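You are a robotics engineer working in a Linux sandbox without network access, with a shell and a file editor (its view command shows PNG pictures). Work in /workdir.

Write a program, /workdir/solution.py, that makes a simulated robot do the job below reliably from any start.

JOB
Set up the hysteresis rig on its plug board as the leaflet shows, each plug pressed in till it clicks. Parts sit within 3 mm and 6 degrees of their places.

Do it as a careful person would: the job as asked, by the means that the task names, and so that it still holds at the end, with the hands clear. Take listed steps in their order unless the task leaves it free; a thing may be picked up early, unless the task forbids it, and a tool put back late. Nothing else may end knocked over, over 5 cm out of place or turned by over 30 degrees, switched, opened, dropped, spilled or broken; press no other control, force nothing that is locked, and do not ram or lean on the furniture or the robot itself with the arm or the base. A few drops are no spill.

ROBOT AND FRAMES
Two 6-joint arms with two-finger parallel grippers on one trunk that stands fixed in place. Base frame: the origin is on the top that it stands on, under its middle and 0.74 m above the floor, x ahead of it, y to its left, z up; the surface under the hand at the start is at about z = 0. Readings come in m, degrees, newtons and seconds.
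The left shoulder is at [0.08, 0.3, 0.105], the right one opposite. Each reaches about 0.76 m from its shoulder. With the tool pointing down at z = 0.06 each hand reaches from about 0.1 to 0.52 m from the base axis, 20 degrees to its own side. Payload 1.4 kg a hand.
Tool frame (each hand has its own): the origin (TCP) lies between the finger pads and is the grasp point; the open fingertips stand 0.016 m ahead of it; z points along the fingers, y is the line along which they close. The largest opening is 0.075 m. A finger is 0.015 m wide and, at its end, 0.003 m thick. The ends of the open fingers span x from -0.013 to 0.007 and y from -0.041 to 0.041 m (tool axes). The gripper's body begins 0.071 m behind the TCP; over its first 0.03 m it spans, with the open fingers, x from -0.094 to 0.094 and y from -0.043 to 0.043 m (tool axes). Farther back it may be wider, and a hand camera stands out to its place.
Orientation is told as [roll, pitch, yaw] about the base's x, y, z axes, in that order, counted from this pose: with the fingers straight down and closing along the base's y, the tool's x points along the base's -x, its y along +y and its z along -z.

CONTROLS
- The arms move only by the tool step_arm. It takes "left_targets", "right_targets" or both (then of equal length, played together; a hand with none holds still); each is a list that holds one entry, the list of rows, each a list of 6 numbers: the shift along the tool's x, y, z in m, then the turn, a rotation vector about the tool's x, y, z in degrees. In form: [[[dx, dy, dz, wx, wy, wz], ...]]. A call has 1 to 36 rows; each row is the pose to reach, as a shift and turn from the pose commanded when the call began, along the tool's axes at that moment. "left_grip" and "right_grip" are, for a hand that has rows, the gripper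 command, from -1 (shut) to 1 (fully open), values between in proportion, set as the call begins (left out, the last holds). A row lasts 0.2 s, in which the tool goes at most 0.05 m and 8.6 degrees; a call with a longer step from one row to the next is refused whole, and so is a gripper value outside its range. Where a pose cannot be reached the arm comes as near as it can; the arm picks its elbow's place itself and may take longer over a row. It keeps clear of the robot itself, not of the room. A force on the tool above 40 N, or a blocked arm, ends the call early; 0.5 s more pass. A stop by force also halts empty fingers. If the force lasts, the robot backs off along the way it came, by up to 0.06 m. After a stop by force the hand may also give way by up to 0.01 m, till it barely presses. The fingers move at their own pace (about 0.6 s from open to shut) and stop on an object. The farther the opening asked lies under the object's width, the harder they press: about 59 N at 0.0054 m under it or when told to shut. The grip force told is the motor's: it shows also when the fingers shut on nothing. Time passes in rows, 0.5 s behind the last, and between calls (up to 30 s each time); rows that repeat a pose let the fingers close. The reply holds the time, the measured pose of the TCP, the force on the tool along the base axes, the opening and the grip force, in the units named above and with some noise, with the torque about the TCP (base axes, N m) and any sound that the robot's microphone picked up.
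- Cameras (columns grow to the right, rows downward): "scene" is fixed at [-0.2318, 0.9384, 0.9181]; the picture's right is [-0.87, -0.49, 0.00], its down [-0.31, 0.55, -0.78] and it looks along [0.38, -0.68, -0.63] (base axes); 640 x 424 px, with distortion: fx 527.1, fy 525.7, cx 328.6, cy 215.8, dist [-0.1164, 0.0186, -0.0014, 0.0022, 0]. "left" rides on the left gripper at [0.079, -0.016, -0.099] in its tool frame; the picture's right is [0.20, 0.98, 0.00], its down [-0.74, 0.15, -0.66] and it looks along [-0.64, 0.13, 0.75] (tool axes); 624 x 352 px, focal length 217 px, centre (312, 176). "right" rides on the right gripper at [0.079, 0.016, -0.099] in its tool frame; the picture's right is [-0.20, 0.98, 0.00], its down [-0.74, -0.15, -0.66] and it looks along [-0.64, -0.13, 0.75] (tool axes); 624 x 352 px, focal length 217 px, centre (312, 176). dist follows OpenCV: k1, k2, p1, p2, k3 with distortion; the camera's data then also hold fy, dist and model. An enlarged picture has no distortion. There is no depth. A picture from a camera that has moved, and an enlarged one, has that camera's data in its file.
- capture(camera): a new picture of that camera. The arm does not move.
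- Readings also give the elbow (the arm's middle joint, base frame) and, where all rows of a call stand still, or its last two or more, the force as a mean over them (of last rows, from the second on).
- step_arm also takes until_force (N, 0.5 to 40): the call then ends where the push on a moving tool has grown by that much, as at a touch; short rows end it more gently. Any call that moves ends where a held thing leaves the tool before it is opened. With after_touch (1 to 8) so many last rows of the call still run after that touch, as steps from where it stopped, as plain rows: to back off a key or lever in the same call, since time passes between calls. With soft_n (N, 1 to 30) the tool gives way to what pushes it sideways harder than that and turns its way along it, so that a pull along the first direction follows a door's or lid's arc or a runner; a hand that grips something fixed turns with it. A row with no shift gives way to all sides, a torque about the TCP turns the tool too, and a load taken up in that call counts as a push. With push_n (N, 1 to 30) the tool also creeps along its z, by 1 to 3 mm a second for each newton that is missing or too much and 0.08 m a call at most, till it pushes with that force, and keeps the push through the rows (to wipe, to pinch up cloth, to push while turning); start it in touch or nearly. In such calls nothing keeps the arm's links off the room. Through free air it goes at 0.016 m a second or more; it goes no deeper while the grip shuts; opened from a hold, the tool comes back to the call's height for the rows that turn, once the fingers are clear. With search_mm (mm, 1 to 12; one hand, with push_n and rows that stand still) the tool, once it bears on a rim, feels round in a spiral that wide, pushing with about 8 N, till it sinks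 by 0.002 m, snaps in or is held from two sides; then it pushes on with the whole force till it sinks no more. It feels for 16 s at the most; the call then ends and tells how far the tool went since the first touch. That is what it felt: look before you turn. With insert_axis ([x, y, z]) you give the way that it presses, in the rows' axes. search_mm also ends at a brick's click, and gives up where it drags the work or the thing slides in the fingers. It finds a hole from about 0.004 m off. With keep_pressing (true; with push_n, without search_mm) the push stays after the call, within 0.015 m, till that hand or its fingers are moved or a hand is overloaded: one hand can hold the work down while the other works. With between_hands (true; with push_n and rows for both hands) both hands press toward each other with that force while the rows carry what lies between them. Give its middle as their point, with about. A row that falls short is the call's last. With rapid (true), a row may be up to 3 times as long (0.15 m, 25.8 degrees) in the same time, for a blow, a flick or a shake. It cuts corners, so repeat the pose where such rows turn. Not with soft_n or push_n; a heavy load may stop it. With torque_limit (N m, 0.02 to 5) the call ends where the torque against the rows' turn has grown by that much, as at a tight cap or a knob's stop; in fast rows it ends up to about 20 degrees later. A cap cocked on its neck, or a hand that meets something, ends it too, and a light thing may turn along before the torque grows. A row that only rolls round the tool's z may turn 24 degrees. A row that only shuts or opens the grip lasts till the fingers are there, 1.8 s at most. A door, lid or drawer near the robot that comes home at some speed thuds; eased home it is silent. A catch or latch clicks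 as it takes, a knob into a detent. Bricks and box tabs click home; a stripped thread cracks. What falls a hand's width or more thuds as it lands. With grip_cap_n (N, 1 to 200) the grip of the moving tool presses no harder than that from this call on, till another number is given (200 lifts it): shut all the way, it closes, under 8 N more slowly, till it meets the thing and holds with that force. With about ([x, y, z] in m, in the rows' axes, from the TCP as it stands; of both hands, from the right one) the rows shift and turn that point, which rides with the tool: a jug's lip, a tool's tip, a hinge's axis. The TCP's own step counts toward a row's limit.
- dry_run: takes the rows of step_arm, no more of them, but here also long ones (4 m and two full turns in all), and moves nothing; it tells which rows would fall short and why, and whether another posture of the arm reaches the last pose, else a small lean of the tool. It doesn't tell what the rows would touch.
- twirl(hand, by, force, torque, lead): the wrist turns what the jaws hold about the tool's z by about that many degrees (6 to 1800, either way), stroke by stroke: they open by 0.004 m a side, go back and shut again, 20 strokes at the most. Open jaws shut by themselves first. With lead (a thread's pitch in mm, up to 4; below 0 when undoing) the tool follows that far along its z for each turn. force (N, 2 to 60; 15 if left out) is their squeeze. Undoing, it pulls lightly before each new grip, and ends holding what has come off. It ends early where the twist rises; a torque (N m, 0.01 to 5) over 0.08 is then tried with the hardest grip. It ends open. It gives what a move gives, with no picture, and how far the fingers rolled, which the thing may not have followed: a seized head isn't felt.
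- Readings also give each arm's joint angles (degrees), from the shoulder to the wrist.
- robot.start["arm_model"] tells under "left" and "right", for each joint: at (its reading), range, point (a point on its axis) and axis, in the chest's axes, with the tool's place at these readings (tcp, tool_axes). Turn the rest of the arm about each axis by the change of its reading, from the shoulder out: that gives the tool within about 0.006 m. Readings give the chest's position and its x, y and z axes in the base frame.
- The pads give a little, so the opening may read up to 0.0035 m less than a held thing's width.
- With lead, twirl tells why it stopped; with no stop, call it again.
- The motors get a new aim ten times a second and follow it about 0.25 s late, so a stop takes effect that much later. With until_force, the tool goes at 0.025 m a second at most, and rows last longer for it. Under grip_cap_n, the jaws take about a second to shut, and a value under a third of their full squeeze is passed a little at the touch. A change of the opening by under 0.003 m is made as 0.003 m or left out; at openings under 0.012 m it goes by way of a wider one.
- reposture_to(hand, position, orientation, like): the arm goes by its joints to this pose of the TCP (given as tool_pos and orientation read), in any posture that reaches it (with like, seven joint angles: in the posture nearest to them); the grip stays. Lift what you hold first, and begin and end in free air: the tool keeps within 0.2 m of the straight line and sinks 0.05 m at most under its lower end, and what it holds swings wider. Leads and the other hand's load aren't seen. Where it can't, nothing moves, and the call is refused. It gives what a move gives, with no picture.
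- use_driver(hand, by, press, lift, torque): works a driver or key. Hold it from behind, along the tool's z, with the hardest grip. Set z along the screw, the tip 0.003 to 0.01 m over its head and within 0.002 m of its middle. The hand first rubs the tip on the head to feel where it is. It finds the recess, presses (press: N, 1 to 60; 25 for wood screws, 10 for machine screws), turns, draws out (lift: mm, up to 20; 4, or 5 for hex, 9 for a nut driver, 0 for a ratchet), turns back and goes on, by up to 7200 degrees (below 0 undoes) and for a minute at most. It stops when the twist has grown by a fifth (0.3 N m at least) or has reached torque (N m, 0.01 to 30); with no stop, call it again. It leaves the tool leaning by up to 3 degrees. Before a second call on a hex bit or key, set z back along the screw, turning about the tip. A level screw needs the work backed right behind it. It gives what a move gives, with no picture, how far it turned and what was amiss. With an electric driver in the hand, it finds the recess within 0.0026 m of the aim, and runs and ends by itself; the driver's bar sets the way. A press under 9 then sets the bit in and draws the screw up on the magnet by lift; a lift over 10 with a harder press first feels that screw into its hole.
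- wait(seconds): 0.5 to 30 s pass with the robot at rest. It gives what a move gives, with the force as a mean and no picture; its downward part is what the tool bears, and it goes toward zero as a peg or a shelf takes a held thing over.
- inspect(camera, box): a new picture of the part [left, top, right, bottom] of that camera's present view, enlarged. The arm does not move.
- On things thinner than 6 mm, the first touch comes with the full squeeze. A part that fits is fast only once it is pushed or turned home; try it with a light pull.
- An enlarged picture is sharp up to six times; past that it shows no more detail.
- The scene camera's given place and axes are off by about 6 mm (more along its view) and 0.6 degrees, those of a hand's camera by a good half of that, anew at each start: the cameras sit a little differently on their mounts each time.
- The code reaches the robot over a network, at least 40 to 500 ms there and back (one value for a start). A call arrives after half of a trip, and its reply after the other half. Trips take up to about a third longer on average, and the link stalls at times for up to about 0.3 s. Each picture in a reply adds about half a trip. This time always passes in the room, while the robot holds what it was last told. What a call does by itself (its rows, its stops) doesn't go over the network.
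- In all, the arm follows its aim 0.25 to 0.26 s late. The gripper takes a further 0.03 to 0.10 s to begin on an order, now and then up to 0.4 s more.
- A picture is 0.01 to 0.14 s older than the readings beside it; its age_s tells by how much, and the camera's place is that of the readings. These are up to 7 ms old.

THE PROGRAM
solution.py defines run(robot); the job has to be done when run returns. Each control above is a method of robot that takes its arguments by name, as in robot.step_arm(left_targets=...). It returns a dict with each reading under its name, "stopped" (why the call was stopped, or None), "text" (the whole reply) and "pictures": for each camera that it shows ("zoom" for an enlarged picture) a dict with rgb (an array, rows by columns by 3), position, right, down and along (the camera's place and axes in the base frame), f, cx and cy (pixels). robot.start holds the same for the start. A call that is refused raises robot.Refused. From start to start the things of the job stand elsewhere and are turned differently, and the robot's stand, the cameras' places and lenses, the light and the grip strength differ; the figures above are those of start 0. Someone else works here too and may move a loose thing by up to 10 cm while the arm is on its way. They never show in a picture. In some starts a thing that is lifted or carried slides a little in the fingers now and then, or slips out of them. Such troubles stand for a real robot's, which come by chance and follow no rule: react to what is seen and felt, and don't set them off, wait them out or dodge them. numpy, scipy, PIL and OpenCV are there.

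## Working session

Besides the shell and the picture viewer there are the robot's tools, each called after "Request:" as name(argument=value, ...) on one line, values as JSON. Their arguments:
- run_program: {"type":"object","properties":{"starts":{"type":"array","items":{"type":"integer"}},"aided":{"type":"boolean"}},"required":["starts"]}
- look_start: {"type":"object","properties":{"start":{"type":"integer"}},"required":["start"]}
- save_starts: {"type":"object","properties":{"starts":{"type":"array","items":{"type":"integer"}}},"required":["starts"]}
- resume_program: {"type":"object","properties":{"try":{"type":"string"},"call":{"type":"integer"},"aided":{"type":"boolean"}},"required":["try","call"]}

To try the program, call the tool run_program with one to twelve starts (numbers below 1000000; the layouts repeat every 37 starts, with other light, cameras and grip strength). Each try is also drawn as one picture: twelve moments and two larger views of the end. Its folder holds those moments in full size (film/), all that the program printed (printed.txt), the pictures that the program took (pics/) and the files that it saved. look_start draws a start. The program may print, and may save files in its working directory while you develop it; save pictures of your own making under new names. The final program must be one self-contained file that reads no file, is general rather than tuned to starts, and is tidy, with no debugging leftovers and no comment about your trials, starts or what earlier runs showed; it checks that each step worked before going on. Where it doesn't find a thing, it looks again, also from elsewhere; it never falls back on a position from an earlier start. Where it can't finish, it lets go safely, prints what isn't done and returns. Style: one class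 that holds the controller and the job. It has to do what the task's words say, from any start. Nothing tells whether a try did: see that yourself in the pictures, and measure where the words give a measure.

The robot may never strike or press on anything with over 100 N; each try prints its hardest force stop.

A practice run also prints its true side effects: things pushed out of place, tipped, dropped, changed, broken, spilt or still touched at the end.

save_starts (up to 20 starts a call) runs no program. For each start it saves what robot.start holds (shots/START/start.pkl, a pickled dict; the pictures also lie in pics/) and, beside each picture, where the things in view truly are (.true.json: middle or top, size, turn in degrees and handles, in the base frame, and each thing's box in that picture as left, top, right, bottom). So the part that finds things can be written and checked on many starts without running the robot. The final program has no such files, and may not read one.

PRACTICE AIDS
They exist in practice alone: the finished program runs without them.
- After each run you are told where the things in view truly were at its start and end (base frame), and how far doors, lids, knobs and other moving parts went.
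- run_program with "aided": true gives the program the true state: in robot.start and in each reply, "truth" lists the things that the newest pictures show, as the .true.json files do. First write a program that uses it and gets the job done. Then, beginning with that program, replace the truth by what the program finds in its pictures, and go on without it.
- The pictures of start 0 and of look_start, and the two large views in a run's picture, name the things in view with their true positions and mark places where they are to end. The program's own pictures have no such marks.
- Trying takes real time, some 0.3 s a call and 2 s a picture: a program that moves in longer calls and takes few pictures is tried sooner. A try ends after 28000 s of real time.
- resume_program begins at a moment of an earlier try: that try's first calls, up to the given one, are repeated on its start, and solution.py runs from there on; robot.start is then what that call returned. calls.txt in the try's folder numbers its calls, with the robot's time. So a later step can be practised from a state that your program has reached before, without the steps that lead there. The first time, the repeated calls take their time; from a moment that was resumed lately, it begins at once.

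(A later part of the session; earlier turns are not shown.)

Request:
run_program(starts=[108,103,132,105,78,83,84,87,89,92,81,82])

```text
start 108: the program ran to its end; ended at 1885 s after 1358 calls; force stops 0; side effects: none; picture: runs/049_start108/film.png
truly, at the start (base frame, m): plug board middle [0.349, 0.062, 0.019], turned -85.0 degrees; ferrite core middle [0.441, 0.282, 0.043], turned 33.0 degrees; red coil middle [0.366, 0.405, 0.028], turned -157.0 degrees; blue coil middle [0.46, 0.438, 0.026], turned -149.0 degrees; ferrite yoke middle [0.271, 0.383, 0.019], turned 25.0 degrees; fuse plug middle [0.354, -0.131, 0.009], turned 108.0 degrees; yellow resistor plug middle [0.212, -0.294, 0.009], turned 155.0 degrees; orange resistor plug middle [0.421, -0.188, 0.027], turned -90.0 degrees; capacitor plug middle [0.355, -0.188, 0.027], turned -90.0 degrees; link plug middle [0.423, -0.379, 0.009], turned 155.0 degrees; link plug middle [0.352, -0.357, 0.009], turned 98.0 degrees; link plug middle [0.224, -0.24, 0.009], turned 96.0 degrees; link plug middle [0.421, -0.24, 0.027], turned -90.0 degrees; link plug middle [0.421, -0.292, 0.027], turned -90.0 degrees; coil board middle [0.376, 0.344, 0.004], turned -93.0 degrees; plug block middle [0.355, -0.24, 0.01], turned -90.0 degrees
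truly, at the end (base frame, m): plug board middle [0.349, 0.062, 0.019], turned -85.0 degrees; ferrite core middle [0.441, 0.282, 0.043], turned 33.0 degrees; red coil middle [0.366, 0.405, 0.028], turned -157.0 degrees; blue coil middle [0.46, 0.438, 0.026], turned -149.0 degrees; ferrite yoke middle [0.271, 0.383, 0.019], turned 25.0 degrees; fuse plug middle [0.354, -0.131, 0.009], turned 108.0 degrees; yellow resistor plug middle [0.287, 0.177, 0.033], turned 95.0 degrees; orange resistor plug middle [0.4, -0.075, 0.034], turned -85.0 degrees; capacitor plug middle [0.307, -0.062, 0.033], turned -85.0 degrees; link plug middle [0.298, 0.057, 0.033], turned -85.0 degrees; link plug middle [0.397, -0.027, 0.034], turned 95.0 degrees; link plug middle [0.302, -0.002, 0.033], turned -85.0 degrees; link plug middle [0.381, 0.157, 0.033], turned 95.0 degrees; link plug middle [0.292, 0.117, 0.033], turned 95.0 degrees; yellow lens cloth middle [0.28, -0.532, 0.022], its own corners [[0.246, -0.451, 0.001], [0.237, -0.524, 0.018], [0.296, -0.665, 0.001], [0.249, -0.548, 0.028]], 18% lying open; coil board middle [0.376, 0.344, 0.004], turned -93.0 degrees
Looking again: there was no way to bring the fuse plug
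Looking again: there was no way to bring the fuse plug
Looking again: there was no way to bring the fuse plug
Looking again: there was no way to bring the fuse plug
Looking again: there was no way to bring the fuse plug
Looking again: there was no way to bring the fuse plug
Looking again: there was no way to bring the fuse plug
Looking again: there was no way to bring the fuse plug
Looking again: there was no way to bring the fuse plug
Looking again: there was no way to bring the fuse plug
Looking again: there was no way to bring the fuse plug
Looking again: there was no way to bring the fuse plug
Looking again: there was no way to bring the fuse plug
Looking again: there was no way to bring the fuse plug
Not in place: fuse plug, ferrite core, red coil, blue coil, ferrite yoke
done 8 cpu 617

start 103: the program ran to its end; ended at 850 s after 478 calls; force stops 0; side effects: none; picture: runs/049_start103/film.png
truly, at the start (base frame, m): plug board middle [0.375, -0.05, 0.019], turned -90.0 degrees; ferrite core middle [0.435, 0.318, 0.043], turned -84.0 degrees; red coil middle [0.272, 0.171, 0.028], turned 27.0 degrees; blue coil middle [0.359, 0.275, 0.028], turned 114.0 degrees; ferrite yoke middle [0.263, 0.299, 0.019], turned -40.0 degrees; fuse plug middle [0.208, -0.396, 0.009], turned -10.0 degrees; yellow resistor plug middle [0.289, -0.34, 0.027], turned -90.0 degrees; orange resistor plug middle [0.421, -0.288, 0.027], turned -90.0 degrees; capacitor plug middle [0.355, -0.288, 0.027], turned -90.0 degrees; link plug middle [0.289, -0.288, 0.027], turned -90.0 degrees; link plug middle [0.289, -0.392, 0.027], turned -90.0 degrees; link plug middle [0.328, -0.237, 0.013], turned -90.0 degrees; link plug middle [0.421, -0.34, 0.027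], turned -90.0 degrees; link plug middle [0.41, -0.237, 0.013], turned 90.0 degrees; plug block middle [0.355, -0.34, 0.01], turned -90.0 degrees; coil board middle [0.361, 0.252, 0.004], turned -89.0 degrees
truly, at the end (base frame, m): plug board middle [0.375, -0.05, 0.019], turned -90.0 degrees; ferrite core middle [0.414, -0.049, 0.061], turned -90.0 degrees; red coil middle [0.414, -0.015, 0.066], turned 0.0 degrees; blue coil middle [0.414, -0.083, 0.066], turned 0.0 degrees; ferrite yoke middle [0.415, -0.049, 0.103], turned -90.0 degrees; fuse plug middle [0.415, 0.09, 0.033], turned 90.0 degrees; yellow resistor plug middle [0.323, 0.07, 0.033], turned 90.0 degrees; orange resistor plug middle [0.415, -0.19, 0.034], turned 90.0 degrees; capacitor plug middle [0.322, -0.17, 0.034], turned -90.0 degrees; link plug middle [0.415, 0.042, 0.033], turned -90.0 degrees; link plug middle [0.323, 0.01, 0.033], turned -90.0 degrees; link plug middle [0.323, -0.11, 0.034], turned -90.0 degrees; link plug middle [0.415, -0.142, 0.034], turned 90.0 degrees; link plug middle [0.323, -0.05, 0.033], turned 90.0 degrees; blue t-shirt middle [0.287, 0.523, 0.044], its own corners (two of the hem, then the upper outer ends) [[0.193, 0.514, 0.003], [0.297, 0.541, 0.002], [0.206, 0.394, 0.012], [0.218, 0.582, 0.001]], the middle of its top edge [0.397, 0.49, 0.005], 12% lying open; plug block middle [0.355, -0.341, 0.01], turned -90.0 degrees
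The hysteresis rig is set up.
done 13 cpu 150

start 132: the program ran to its end; ended at 879 s after 552 calls; force stops 0; side effects: none; picture: runs/049_start132/film.png
truly, at the start (base frame, m): plug board middle [0.282, 0.107, 0.019], turned -91.0 degrees; ferrite core middle [0.341, 0.33, 0.043], turned -131.0 degrees; red coil middle [0.222, 0.37, 0.028], turned 53.0 degrees; blue coil middle [0.278, 0.458, 0.028], turned -75.0 degrees; ferrite yoke middle [0.154, 0.478, 0.014], turned 28.0 degrees; fuse plug middle [0.255, -0.242, 0.027], turned -90.0 degrees; yellow resistor plug middle [0.128, -0.174, 0.009], turned 153.0 degrees; orange resistor plug middle [0.321, -0.138, 0.027], turned -90.0 degrees; capacitor plug middle [0.255, -0.138, 0.027], turned -90.0 degrees; link plug middle [0.189, -0.138, 0.027], turned -90.0 degrees; link plug middle [0.189, -0.242, 0.027], turned -90.0 degrees; link plug middle [0.317, -0.323, 0.009], turned -121.0 degrees; link plug middle [0.164, -0.086, 0.009], turned -179.0 degrees; link plug middle [0.321, -0.242, 0.027], turned -90.0 degrees; coil board middle [0.255, 0.39, 0.004], turned -90.0 degrees; plug block middle [0.255, -0.19, 0.01], turned -90.0 degrees
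truly, at the end (base frame, m): plug board middle [0.282, 0.107, 0.019], turned -91.0 degrees; ferrite core middle [0.321, 0.105, 0.061], turned 89.0 degrees; red coil middle [0.322, 0.139, 0.066], turned -91.0 degrees; blue coil middle [0.32, 0.071, 0.066], turned 89.0 degrees; ferrite yoke middle [0.322, 0.106, 0.103], turned -91.0 degrees; fuse plug middle [0.326, 0.246, 0.033], turned 89.0 degrees; yellow resistor plug middle [0.233, 0.228, 0.034], turned -91.0 degrees; orange resistor plug middle [0.318, -0.034, 0.034], turned -91.0 degrees; capacitor plug middle [0.227, -0.012, 0.034], turned -91.0 degrees; link plug middle [0.325, 0.198, 0.034], turned -91.0 degrees; link plug middle [0.23, 0.108, 0.033], turned -91.0 degrees; link plug middle [0.229, 0.048, 0.033], turned -91.0 degrees; link plug middle [0.32, 0.014, 0.033], turned -91.0 degrees; link plug middle [0.232, 0.168, 0.033], turned -91.0 degrees; yellow lens cloth middle [0.18, -0.482, 0.022], its own corners [[0.146, -0.401, 0.001], [0.137, -0.474, 0.018], [0.196, -0.615, 0.001], [0.149, -0.498, 0.028]], 18% lying open; coil board middle [0.255, 0.39, 0.004], turned -90.0 degrees
The hysteresis rig is set up.
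done 13 cpu 203

start 105: the program ran to its end; ended at 925 s after 592 calls; force stops 0; side effects: none; picture: runs/049_start105/film.png
truly, at the start (base frame, m): plug board middle [0.316, 0.064, 0.019], turned -176.0 degrees; ferrite core middle [0.437, 0.386, 0.043], turned -128.0 degrees; red coil middle [0.39, 0.286, 0.028], turned 168.0 degrees; ferrite yoke middle [0.303, 0.252, 0.022], turned -42.0 degrees; fuse plug middle [0.355, -0.292, 0.027], turned -90.0 degrees; yellow resistor plug middle [0.289, -0.24, 0.027], turned -90.0 degrees; orange resistor plug middle [0.421, -0.188, 0.027], turned -90.0 degrees; capacitor plug middle [0.386, -0.113, 0.009], turned 67.0 degrees; link plug middle [0.289, -0.188, 0.027], turned -90.0 degrees; link plug middle [0.289, -0.292, 0.027], turned -90.0 degrees; link plug middle [0.355, -0.24, 0.027], turned -90.0 degrees; link plug middle [0.263, -0.344, 0.009], turned -3.0 degrees; link plug middle [0.479, -0.299, 0.009], turned -95.0 degrees; coil board middle [0.358, 0.317, 0.004], turned -91.0 degrees; plug block middle [0.355, -0.24, 0.01], turned -90.0 degrees; hysteresis rig leaflet middle [0.617, -0.179, 0.133], turned -90.0 degrees
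truly, at the end (base frame, m): plug board middle [0.317, 0.064, 0.019], turned -176.0 degrees; ferrite core middle [0.32, 0.025, 0.061], turned -176.0 degrees; red coil middle [0.354, 0.027, 0.066], turned 94.0 degrees; blue coil middle [0.286, 0.023, 0.066], turned -86.0 degrees; ferrite yoke middle [0.32, 0.025, 0.103], turned 4.0 degrees; fuse plug middle [0.459, 0.035, 0.033], turned -176.0 degrees; yellow resistor plug middle [0.432, 0.126, 0.033], turned -176.0 degrees; orange resistor plug middle [0.18, 0.013, 0.034], turned 4.0 degrees; capacitor plug middle [0.193, 0.107, 0.033], turned -176.0 degrees; link plug middle [0.411, 0.031, 0.033], turned -176.0 degrees; link plug middle [0.313, 0.117, 0.034], turned 4.0 degrees; link plug middle [0.372, 0.121, 0.033], turned 4.0 degrees; link plug middle [0.253, 0.112, 0.033], turned -176.0 degrees; link plug middle [0.228, 0.017, 0.034], turned 4.0 degrees; yellow lens cloth middle [0.28, -0.532, 0.022], its own corners [[0.246, -0.451, 0.001], [0.237, -0.524, 0.018], [0.296, -0.665, 0.001], [0.249, -0.548, 0.028]], 18% lying open; blue t-shirt middle [0.287, 0.623, 0.044], its own corners (two of the hem, then the upper outer ends) [[0.193, 0.614, 0.003], [0.297, 0.641, 0.002], [0.206, 0.494, 0.012], [0.218, 0.682, 0.001]], the middle of its top edge [0.397, 0.59, 0.005], 12% lying open
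The hysteresis rig is set up.
done 13 cpu 233

start 78: the program ran to its end; ended at 1538 s after 799 calls; force stops 0; side effects: none; picture: runs/049_start78/film.png
truly, at the start (base frame, m): plug board middle [0.38, 0.049, 0.019], turned -89.0 degrees; ferrite core middle [0.453, 0.346, 0.043], turned 61.0 degrees; red coil middle [0.356, 0.342, 0.028], turned -126.0 degrees; blue coil middle [0.359, 0.418, 0.028], turned -121.0 degrees; ferrite yoke middle [0.256, 0.36, 0.022], turned 56.0 degrees; fuse plug middle [0.322, -0.369, 0.021], turned 74.0 degrees; yellow resistor plug middle [0.202, -0.271, 0.009], turned -162.0 degrees; orange resistor plug middle [0.433, -0.137, 0.013], turned 91.0 degrees; capacitor plug middle [0.355, -0.188, 0.027], turned -90.0 degrees; link plug middle [0.289, -0.188, 0.027], turned -90.0 degrees; link plug middle [0.289, -0.292, 0.027], turned -90.0 degrees; link plug middle [0.287, -0.139, 0.016], turned 80.0 degrees; link plug middle [0.448, -0.329, 0.027], turned 85.0 degrees; link plug middle [0.421, -0.292, 0.027], turned -90.0 degrees; coil board middle [0.359, 0.347, 0.004], turned -100.0 degrees; plug block middle [0.355, -0.24, 0.01], turned -90.0 degrees
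truly, at the end (base frame, m): plug board middle [0.38, 0.049, 0.019], turned -89.0 degrees; ferrite core middle [0.419, 0.051, 0.061], turned -89.0 degrees; red coil middle [0.418, 0.085, 0.066], turned 91.0 degrees; blue coil middle [0.421, 0.017, 0.066], turned 91.0 degrees; ferrite yoke middle [0.42, 0.051, 0.103], turned -88.0 degrees; fuse plug middle [0.416, 0.19, 0.033], turned -89.0 degrees; yellow resistor plug middle [0.324, 0.168, 0.033], turned -89.0 degrees; orange resistor plug middle [0.423, -0.09, 0.033], turned 91.0 degrees; link plug middle [0.328, 0.048, 0.033], turned -89.0 degrees; link plug middle [0.422, -0.042, 0.033], turned -89.0 degrees; link plug middle [0.417, 0.142, 0.033], turned -89.0 degrees; link plug middle [0.329, -0.012, 0.033], turned -89.0 degrees; link plug middle [0.326, 0.108, 0.033], turned -89.0 degrees; yellow lens cloth middle [0.28, -0.532, 0.022], its own corners [[0.246, -0.451, 0.001], [0.237, -0.524, 0.018], [0.296, -0.665, 0.001], [0.249, -0.548, 0.028]], 18% lying open; coil board middle [0.36, 0.346, 0.004], turned -100.0 degrees; blue t-shirt middle [0.287, 0.623, 0.044], its own corners (two of the hem, then the upper outer ends) [[0.193, 0.614, 0.003], [0.297, 0.641, 0.002], [0.206, 0.494, 0.012], [0.218, 0.682, 0.001]], the middle of its top edge [0.397, 0.59, 0.005], 12% lying open
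Looking again: the link plug is not where it was
Looking again: the yellow resistor plug is not where it was
The hysteresis rig is set up.
done 13 cpu 348

start 83: the program ran to its end; ended at 1333 s after 636 calls; force stops 0; side effects: none; picture: runs/049_start83/film.png
truly, at the start (base frame, m): plug board middle [0.375, 0.15, 0.019], turned -90.0 degrees; ferrite core middle [0.361, 0.474, 0.043], turned -1.0 degrees; red coil middle [0.454, 0.354, 0.026], turned -177.0 degrees; blue coil middle [0.37, 0.541, 0.026], turned 1.0 degrees; ferrite yoke middle [0.291, 0.392, 0.022], turned -145.0 degrees; fuse plug middle [0.312, -0.26, 0.009], turned -85.0 degrees; yellow resistor plug middle [0.227, -0.204, 0.009], turned 91.0 degrees; orange resistor plug middle [0.267, -0.036, 0.013], turned 76.0 degrees; capacitor plug middle [0.355, -0.088, 0.027], turned -90.0 degrees; link plug middle [0.289, -0.088, 0.027], turned -90.0 degrees; link plug middle [0.48, -0.088, 0.009], turned -92.0 degrees; link plug middle [0.355, -0.14, 0.027], turned -90.0 degrees; link plug middle [0.421, -0.268, 0.009], turned 65.0 degrees; link plug middle [0.421, -0.192, 0.027], turned -90.0 degrees; coil board middle [0.355, 0.444, 0.004], turned -87.0 degrees; plug block middle [0.355, -0.14, 0.01], turned -90.0 degrees
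truly, at the end (base frame, m): plug board middle [0.375, 0.15, 0.019], turned -90.0 degrees; ferrite core middle [0.414, 0.149, 0.061], turned -90.0 degrees; red coil middle [0.414, 0.183, 0.066], turned -90.0 degrees; blue coil middle [0.415, 0.115, 0.066], turned 180.0 degrees; ferrite yoke middle [0.414, 0.149, 0.103], turned -90.0 degrees; fuse plug middle [0.415, 0.29, 0.033], turned -90.0 degrees; yellow resistor plug middle [0.323, 0.27, 0.033], turned 90.0 degrees; orange resistor plug middle [0.415, 0.01, 0.034], turned 90.0 degrees; capacitor plug middle [0.323, 0.03, 0.033], turned -90.0 degrees; link plug middle [0.415, 0.242, 0.033], turned 90.0 degrees; link plug middle [0.415, 0.058, 0.033], turned 90.0 degrees; link plug middle [0.323, 0.21, 0.033], turned -90.0 degrees; link plug middle [0.323, 0.09, 0.034], turned -90.0 degrees; link plug middle [0.323, 0.15, 0.033], turned -90.0 degrees; yellow lens cloth middle [0.28, -0.432, 0.022], its own corners [[0.246, -0.351, 0.001], [0.237, -0.424, 0.018], [0.296, -0.565, 0.001], [0.249, -0.448, 0.028]], 18% lying open; coil board middle [0.355, 0.444, 0.004], turned -87.0 degrees
Looking again: the link plug is not where it was
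The hysteresis rig is set up.
done 13 cpu 331

start 84: the program ran to its end; ended at 2136 s after 1305 calls; force stops 0; side effects: none; picture: runs/049_start84/film.png
truly, at the start (base frame, m): plug board middle [0.325, -0.004, 0.019], turned 94.0 degrees; ferrite core middle [0.51, 0.366, 0.01], turned -87.0 degrees; red coil middle [0.439, 0.262, 0.028], turned 116.0 degrees; blue coil middle [0.351, 0.235, 0.028], turned -84.0 degrees; ferrite yoke middle [0.241, 0.256, 0.019], turned -113.0 degrees; fuse plug middle [0.355, -0.342, 0.027], turned -90.0 degrees; yellow resistor plug middle [0.289, -0.29, 0.027], turned -90.0 degrees; orange resistor plug middle [0.421, -0.238, 0.027], turned -90.0 degrees; capacitor plug middle [0.427, -0.185, 0.011], turned 94.0 degrees; link plug middle [0.289, -0.238, 0.027], turned -90.0 degrees; link plug middle [0.271, -0.398, 0.009], turned 66.0 degrees; link plug middle [0.478, -0.255, 0.009], turned 15.0 degrees; link plug middle [0.421, -0.29, 0.027], turned -90.0 degrees; link plug middle [0.421, -0.342, 0.027], turned -90.0 degrees; plug block middle [0.355, -0.29, 0.01], turned -90.0 degrees; coil board middle [0.353, 0.302, 0.004], turned -91.0 degrees
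truly, at the end (base frame, m): plug board middle [0.325, -0.004, 0.019], turned 94.0 degrees; ferrite core middle [0.51, 0.366, 0.01], turned -87.0 degrees; red coil middle [0.439, 0.262, 0.028], turned 116.0 degrees; blue coil middle [0.351, 0.235, 0.028], turned -84.0 degrees; ferrite yoke middle [0.241, 0.256, 0.019], turned -113.0 degrees; fuse plug middle [0.295, -0.147, 0.033], turned -86.0 degrees; yellow resistor plug middle [0.385, -0.12, 0.033], turned -86.0 degrees; orange resistor plug middle [0.276, 0.133, 0.033], turned -86.0 degrees; capacitor plug middle [0.369, 0.119, 0.033], turned 94.0 degrees; link plug middle [0.373, 0.059, 0.033], turned -86.0 degrees; link plug middle [0.381, -0.06, 0.033], turned 94.0 degrees; link plug middle [0.292, -0.099, 0.033], turned -86.0 degrees; link plug middle [0.279, 0.085, 0.033], turned -86.0 degrees; link plug middle [0.377, -0.001, 0.034], turned 94.0 degrees; blue t-shirt middle [0.287, 0.573, 0.044], its own corners (two of the hem, then the upper outer ends) [[0.193, 0.564, 0.003], [0.297, 0.591, 0.002], [0.206, 0.444, 0.012], [0.218, 0.632, 0.001]], the middle of its top edge [0.397, 0.54, 0.005], 12% lying open; yellow lens cloth middle [0.28, -0.582, 0.022], its own corners [[0.246, -0.501, 0.001], [0.237, -0.574, 0.018], [0.296, -0.715, 0.001], [0.249, -0.598, 0.028]], 18% lying open
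Looking again: there was no way to bring the ferrite core
Looking again: there was no way to bring the ferrite core
Looking again: there was no way to bring the ferrite core
Looking again: there was no way to bring the ferrite core
Looking again: there was no way to bring the ferrite core
Looking again: there was no way to bring the ferrite core
Looking again: there was no way to bring the ferrite core
Looking again: there was no way to bring the ferrite core
Looking again: there was no way to bring the ferrite core
Looking again: there was no way to bring the ferrite core
Looking again: there was no way to bring the ferrite core
Looking again: there was no way to bring the ferrite core
Looking again: there was no way to bring the ferrite core
Looking again: there was no way to bring the ferrite core
Not in place: ferrite core, red coil, blue coil, ferrite yoke
done 9 cpu 793

start 87: the program ran to its end; ended at 1969 s after 1353 calls; force stops 0; side effects: none; picture: runs/049_start87/film.png
truly, at the start (base frame, m): plug board middle [0.325, -0.05, 0.019], turned -90.0 degrees; ferrite core middle [0.449, 0.164, 0.01], turned 74.0 degrees; red coil middle [0.393, 0.261, 0.028], turned -109.0 degrees; blue coil middle [0.386, 0.336, 0.025], turned 86.0 degrees; ferrite yoke middle [0.192, 0.232, 0.019], turned 55.0 degrees; fuse plug middle [0.305, -0.392, 0.027], turned -90.0 degrees; yellow resistor plug middle [0.257, -0.475, 0.009], turned -113.0 degrees; orange resistor plug middle [0.371, -0.288, 0.027], turned -90.0 degrees; capacitor plug middle [0.428, -0.251, 0.009], turned -100.0 degrees; link plug middle [0.239, -0.288, 0.027], turned -90.0 degrees; link plug middle [0.282, -0.237, 0.013], turned 90.0 degrees; link plug middle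 [0.305, -0.34, 0.027], turned -90.0 degrees; link plug middle [0.371, -0.34, 0.027], turned -90.0 degrees; link plug middle [0.371, -0.392, 0.027], turned -90.0 degrees; plug block middle [0.305, -0.34, 0.01], turned -90.0 degrees; hysteresis rig leaflet middle [0.575, -0.272, 0.133], turned -89.0 degrees
truly, at the end (base frame, m): plug board middle [0.325, -0.05, 0.019], turned -90.0 degrees; ferrite core middle [0.449, 0.164, 0.01], turned 74.0 degrees; red coil middle [0.393, 0.261, 0.028], turned -109.0 degrees; ferrite yoke middle [0.192, 0.232, 0.019], turned 55.0 degrees; fuse plug middle [0.365, 0.09, 0.033], turned 90.0 degrees; yellow resistor plug middle [0.272, 0.07, 0.034], turned 90.0 degrees; orange resistor plug middle [0.364, -0.19, 0.034], turned -90.0 degrees; link plug middle [0.365, -0.142, 0.034], turned -90.0 degrees; link plug middle [0.273, -0.11, 0.033], turned 90.0 degrees; link plug middle [0.273, 0.01, 0.033], turned -90.0 degrees; link plug middle [0.365, 0.042, 0.033], turned -90.0 degrees; link plug middle [0.273, -0.05, 0.033], turned -90.0 degrees; blue t-shirt middle [0.237, 0.523, 0.044], its own corners (two of the hem, then the upper outer ends) [[0.143, 0.514, 0.003], [0.247, 0.541, 0.002], [0.156, 0.394, 0.012], [0.168, 0.582, 0.001]], the middle of its top edge [0.347, 0.49, 0.005], 12% lying open; plug block middle [0.305, -0.342, 0.01], turned -90.0 degrees; yellow lens cloth middle [0.23, -0.632, 0.022], its own corners [[0.196, -0.551, 0.001], [0.187, -0.624, 0.018], [0.246, -0.765, 0.001], [0.199, -0.648, 0.028]], 18% lying open; coil board middle [0.296, 0.236, 0.004], turned -89.0 degrees
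Looking again: there was no way to bring the link plug
Looking again: there was no way to bring the ferrite core
Looking again: there was no way to bring the ferrite core
Looking again: there was no way to bring the ferrite core
Looking again: there was no way to bring the ferrite core
Looking again: there was no way to bring the ferrite core
Looking again: there was no way to bring the ferrite core
Looking again: there was no way to bring the ferrite core
Looking again: there was no way to bring the ferrite core
Looking again: there was no way to bring the ferrite core
Looking again: there was no way to bring the ferrite core
Looking again: there was no way to bring the ferrite core
Looking again: there was no way to bring the ferrite core
Looking again: there was no way to bring the ferrite core
Not in place: ferrite core, red coil, blue coil, ferrite yoke
done 9 cpu 802

start 89: the program ran to its end; ended at 1579 s after 1146 calls; force stops 0; side effects: none; picture: runs/049_start89/film.png
truly, at the start (base frame, m): plug board middle [0.325, 0.0, 0.019], turned -90.0 degrees; ferrite core middle [0.337, 0.432, 0.01], turned -159.0 degrees; red coil middle [0.24, 0.388, 0.026], turned -29.0 degrees; blue coil middle [0.323, 0.234, 0.028], turned 10.0 degrees; ferrite yoke middle [0.241, 0.232, 0.022], turned -121.0 degrees; fuse plug middle [0.305, -0.342, 0.027], turned -90.0 degrees; yellow resistor plug middle [0.313, -0.42, 0.009], turned 99.0 degrees; orange resistor plug middle [0.248, -0.398, 0.009], turned -102.0 degrees; capacitor plug middle [0.254, -0.187, 0.013], turned 90.0 degrees; link plug middle [0.239, -0.238, 0.027], turned -90.0 degrees; link plug middle [0.239, -0.342, 0.027], turned -90.0 degrees; link plug middle [0.441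, -0.305, 0.009], turned -178.0 degrees; link plug middle [0.437, -0.235, 0.009], turned 2.0 degrees; link plug middle [0.371, -0.342, 0.027], turned -90.0 degrees; coil board middle [0.315, 0.296, 0.004], turned -88.0 degrees; plug block middle [0.305, -0.29, 0.01], turned -90.0 degrees
truly, at the end (base frame, m): plug board middle [0.325, 0.0, 0.019], turned -90.0 degrees; ferrite core middle [0.337, 0.432, 0.01], turned -159.0 degrees; red coil middle [0.24, 0.388, 0.026], turned -29.0 degrees; blue coil middle [0.323, 0.234, 0.028], turned 10.0 degrees; ferrite yoke middle [0.241, 0.232, 0.022], turned -121.0 degrees; fuse plug middle [0.305, -0.342, 0.027], turned -90.0 degrees; yellow resistor plug middle [0.313, -0.42, 0.009], turned 99.0 degrees; orange resistor plug middle [0.248, -0.398, 0.009], turned -102.0 degrees; capacitor plug middle [0.254, -0.187, 0.013], turned 90.0 degrees; link plug middle [0.273, 0.06, 0.033], turned -90.0 degrees; link plug middle [0.273, 0.0, 0.034], turned -90.0 degrees; link plug middle [0.441, -0.305, 0.009], turned -178.0 degrees; link plug middle [0.365, -0.092, 0.033], turned -90.0 degrees; link plug middle [0.365, 0.092, 0.034], turned -90.0 degrees; blue t-shirt middle [0.237, 0.573, 0.044], its own corners (two of the hem, then the upper outer ends) [[0.143, 0.564, 0.003], [0.247, 0.591, 0.002], [0.156, 0.444, 0.012], [0.168, 0.632, 0.001]], the middle of its top edge [0.347, 0.54, 0.005], 12% lying open; plug block middle [0.305, -0.29, 0.01], turned -90.0 degrees
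Looking again: there was no way to bring the link plug
Looking again: there was no way to bring the link plug
Looking again: there was no way to bring the link plug
Looking again: there was no way to bring the link plug
Looking again: there was no way to bring the link plug
Looking again: there was no way to bring the link plug
Looking again: there was no way to bring the link plug
Looking again: there was no way to bring the link plug
Looking again: there was no way to bring the link plug
Looking again: there was no way to bring the link plug
Looking again: there was no way to bring the link plug
Looking again: there was no way to bring the link plug
Looking again: there was no way to bring the link plug
Looking again: there was no way to bring the link plug
Not in place: link plug, fuse plug, yellow resistor plug, orange resistor plug, capacitor plug, ferrite core, red coil, blue coil, ferrite yoke
done 4 cpu 358

start 92: the program ran to its end; ended at 961 s after 596 calls; force stops 0; side effects: none; picture: runs/049_start92/film.png
truly, at the start (base frame, m): plug board middle [0.388, 0.048, 0.019], turned -90.0 degrees; ferrite core middle [0.447, 0.279, 0.043], turned -164.0 degrees; red coil middle [0.463, 0.366, 0.027], turned 63.0 degrees; blue coil middle [0.343, 0.267, 0.028], turned 87.0 degrees; ferrite yoke middle [0.241, 0.336, 0.019], turned 160.0 degrees; fuse plug middle [0.315, -0.139, 0.015], turned -87.0 degrees; yellow resistor plug middle [0.289, -0.24, 0.027], turned -90.0 degrees; orange resistor plug middle [0.421, -0.188, 0.027], turned -90.0 degrees; capacitor plug middle [0.4, -0.138, 0.015], turned -88.0 degrees; link plug middle [0.289, -0.188, 0.027], turned -90.0 degrees; link plug middle [0.212, -0.296, 0.009],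 turned -100.0 degrees; link plug middle [0.491, -0.154, 0.009], turned 66.0 degrees; link plug middle [0.421, -0.24, 0.027], turned -90.0 degrees; link plug middle [0.421, -0.292, 0.027], turned -90.0 degrees; plug block middle [0.355, -0.24, 0.01], turned -90.0 degrees; coil board middle [0.35, 0.35, 0.004], turned -91.0 degrees
truly, at the end (base frame, m): plug board middle [0.388, 0.048, 0.019], turned -90.0 degrees; ferrite core middle [0.427, 0.048, 0.061], turned 90.0 degrees; red coil middle [0.427, 0.082, 0.066], turned 0.0 degrees; blue coil middle [0.427, 0.014, 0.066], turned 90.0 degrees; ferrite yoke middle [0.427, 0.049, 0.103], turned -90.0 degrees; fuse plug middle [0.426, 0.189, 0.033], turned 90.0 degrees; yellow resistor plug middle [0.335, 0.168, 0.033], turned -90.0 degrees; orange resistor plug middle [0.429, -0.091, 0.033], turned -90.0 degrees; capacitor plug middle [0.336, -0.072, 0.033], turned -90.0 degrees; link plug middle [0.427, 0.141, 0.033], turned -90.0 degrees; link plug middle [0.336, 0.048, 0.033], turned 90.0 degrees; link plug middle [0.336, -0.012, 0.033], turned 90.0 degrees; link plug middle [0.335, 0.108, 0.034], turned -90.0 degrees; link plug middle [0.429, -0.043, 0.033], turned 90.0 degrees; yellow lens cloth middle [0.28, -0.532, 0.022], its own corners [[0.246, -0.451, 0.001], [0.237, -0.524, 0.018], [0.296, -0.665, 0.001], [0.249, -0.548, 0.028]], 18% lying open; coil board middle [0.35, 0.35, 0.004], turned -91.0 degrees
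Looking again: there was no way to bring the link plug
The hysteresis rig is set up.
done 13 cpu 225

start 81: the program ran to its end; ended at 1435 s after 671 calls; force stops 0; side effects: none; picture: runs/049_start81/film.png
truly, at the start (base frame, m): plug board middle [0.368, 0.064, 0.019], turned -89.0 degrees; ferrite core middle [0.34, 0.418, 0.043], turned -3.0 degrees; red coil middle [0.361, 0.3, 0.028], turned -37.0 degrees; blue coil middle [0.344, 0.369, 0.028], turned -177.0 degrees; ferrite yoke middle [0.25, 0.347, 0.019], turned -24.0 degrees; fuse plug middle [0.284, -0.367, 0.009], turned -127.0 degrees; yellow resistor plug middle [0.415, -0.131, 0.009], turned 173.0 degrees; orange resistor plug middle [0.464, -0.136, 0.009], turned 174.0 degrees; capacitor plug middle [0.345, -0.131, 0.009], turned -137.0 degrees; link plug middle [0.205, -0.212, 0.009], turned 180.0 degrees; link plug middle [0.289, -0.292, 0.027], turned -90.0 degrees; link plug middle [0.355, -0.24, 0.027], turned -90.0 degrees; link plug middle [0.498, -0.308, 0.009], turned -169.0 degrees; link plug middle [0.421, -0.292, 0.027], turned -90.0 degrees; plug block middle [0.355, -0.24, 0.01], turned -90.0 degrees; coil board middle [0.349, 0.351, 0.004], turned -87.0 degrees
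truly, at the end (base frame, m): plug board middle [0.368, 0.064, 0.019], turned -89.0 degrees; ferrite core middle [0.408, 0.064, 0.061], turned -89.0 degrees; red coil middle [0.408, 0.098, 0.066], turned -89.0 degrees; blue coil middle [0.409, 0.03, 0.066], turned 1.0 degrees; ferrite yoke middle [0.408, 0.063, 0.103], turned 91.0 degrees; fuse plug middle [0.405, 0.204, 0.033], turned 91.0 degrees; yellow resistor plug middle [0.313, 0.183, 0.033], turned 91.0 degrees; orange resistor plug middle [0.41, -0.076, 0.033], turned -89.0 degrees; capacitor plug middle [0.318, -0.057, 0.033], turned 91.0 degrees; link plug middle [0.409, -0.028, 0.033], turned -89.0 degrees; link plug middle [0.406, 0.156, 0.033], turned 91.0 degrees; link plug middle [0.315, 0.123, 0.033], turned -89.0 degrees; link plug middle [0.317, 0.003, 0.034], turned 91.0 degrees; link plug middle [0.316, 0.063, 0.034], turned -89.0 degrees; yellow lens cloth middle [0.28, -0.532, 0.022], its own corners [[0.246, -0.451, 0.001], [0.237, -0.524, 0.018], [0.296, -0.665, 0.001], [0.249, -0.548, 0.028]], 18% lying open; coil board middle [0.349, 0.351, 0.004], turned -87.0 degrees
Looking again: there was no way to bring the capacitor plug
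The hysteresis rig is set up.
done 13 cpu 467

start 82: the program ran to its end; ended at 1405 s after 846 calls; force stops 0; side effects: none; picture: runs/049_start82/film.png
truly, at the start (base frame, m): plug board middle [0.315, 0.054, 0.019], turned -6.0 degrees; ferrite core middle [0.356, 0.394, 0.043], turned 64.0 degrees; red coil middle [0.343, 0.255, 0.026], turned -70.0 degrees; blue coil middle [0.451, 0.445, 0.025], turned -81.0 degrees; ferrite yoke middle [0.268, 0.384, 0.022], turned 148.0 degrees; fuse plug middle [0.491, -0.296, 0.009], turned -20.0 degrees; yellow resistor plug middle [0.289, -0.24, 0.027], turned -90.0 degrees; orange resistor plug middle [0.421, -0.188, 0.027], turned -90.0 degrees; capacitor plug middle [0.355, -0.188, 0.027], turned -90.0 degrees; link plug middle [0.481, -0.241, 0.009], turned 120.0 degrees; link plug middle [0.413, -0.344, 0.009], turned -37.0 degrees; link plug middle [0.355, -0.24, 0.027], turned -90.0 degrees; link plug middle [0.421, -0.24, 0.027], turned -90.0 degrees; link plug middle [0.421, -0.292, 0.027], turned -90.0 degrees; plug block middle [0.355, -0.24, 0.01], turned -90.0 degrees; coil board middle [0.351, 0.35, 0.004], turned -93.0 degrees
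truly, at the end (base frame, m): plug board middle [0.315, 0.054, 0.019], turned -6.0 degrees; ferrite core middle [0.32, 0.094, 0.061], turned -6.0 degrees; red coil middle [0.286, 0.097, 0.066], turned -6.0 degrees; blue coil middle [0.354, 0.091, 0.066], turned 174.0 degrees; ferrite yoke middle [0.32, 0.094, 0.103], turned 174.0 degrees; fuse plug middle [0.18, 0.107, 0.034], turned -6.0 degrees; yellow resistor plug middle [0.191, 0.014, 0.033], turned 174.0 degrees; orange resistor plug middle [0.459, 0.08, 0.033], turned 174.0 degrees; capacitor plug middle [0.43, -0.009, 0.033], turned 174.0 degrees; link plug middle [0.251, 0.008, 0.033], turned 174.0 degrees; link plug middle [0.31, 0.002, 0.033], turned 174.0 degrees; link plug middle [0.411, 0.085, 0.034], turned -6.0 degrees; link plug middle [0.37, -0.003, 0.033], turned 174.0 degrees; link plug middle [0.228, 0.103, 0.033], turned 174.0 degrees; yellow lens cloth middle [0.28, -0.532, 0.022], its own corners [[0.246, -0.451, 0.001], [0.237, -0.524, 0.018], [0.296, -0.665, 0.001], [0.249, -0.548, 0.028]], 18% lying open; coil board middle [0.351, 0.35, 0.004], turned -93.0 degrees
Looking again: something is in the way of the fuse plug
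Looking again: something is in the way of the fuse plug
Looking again: a part had to be put aside
The hysteresis rig is set up.
done 13 cpu 404
```

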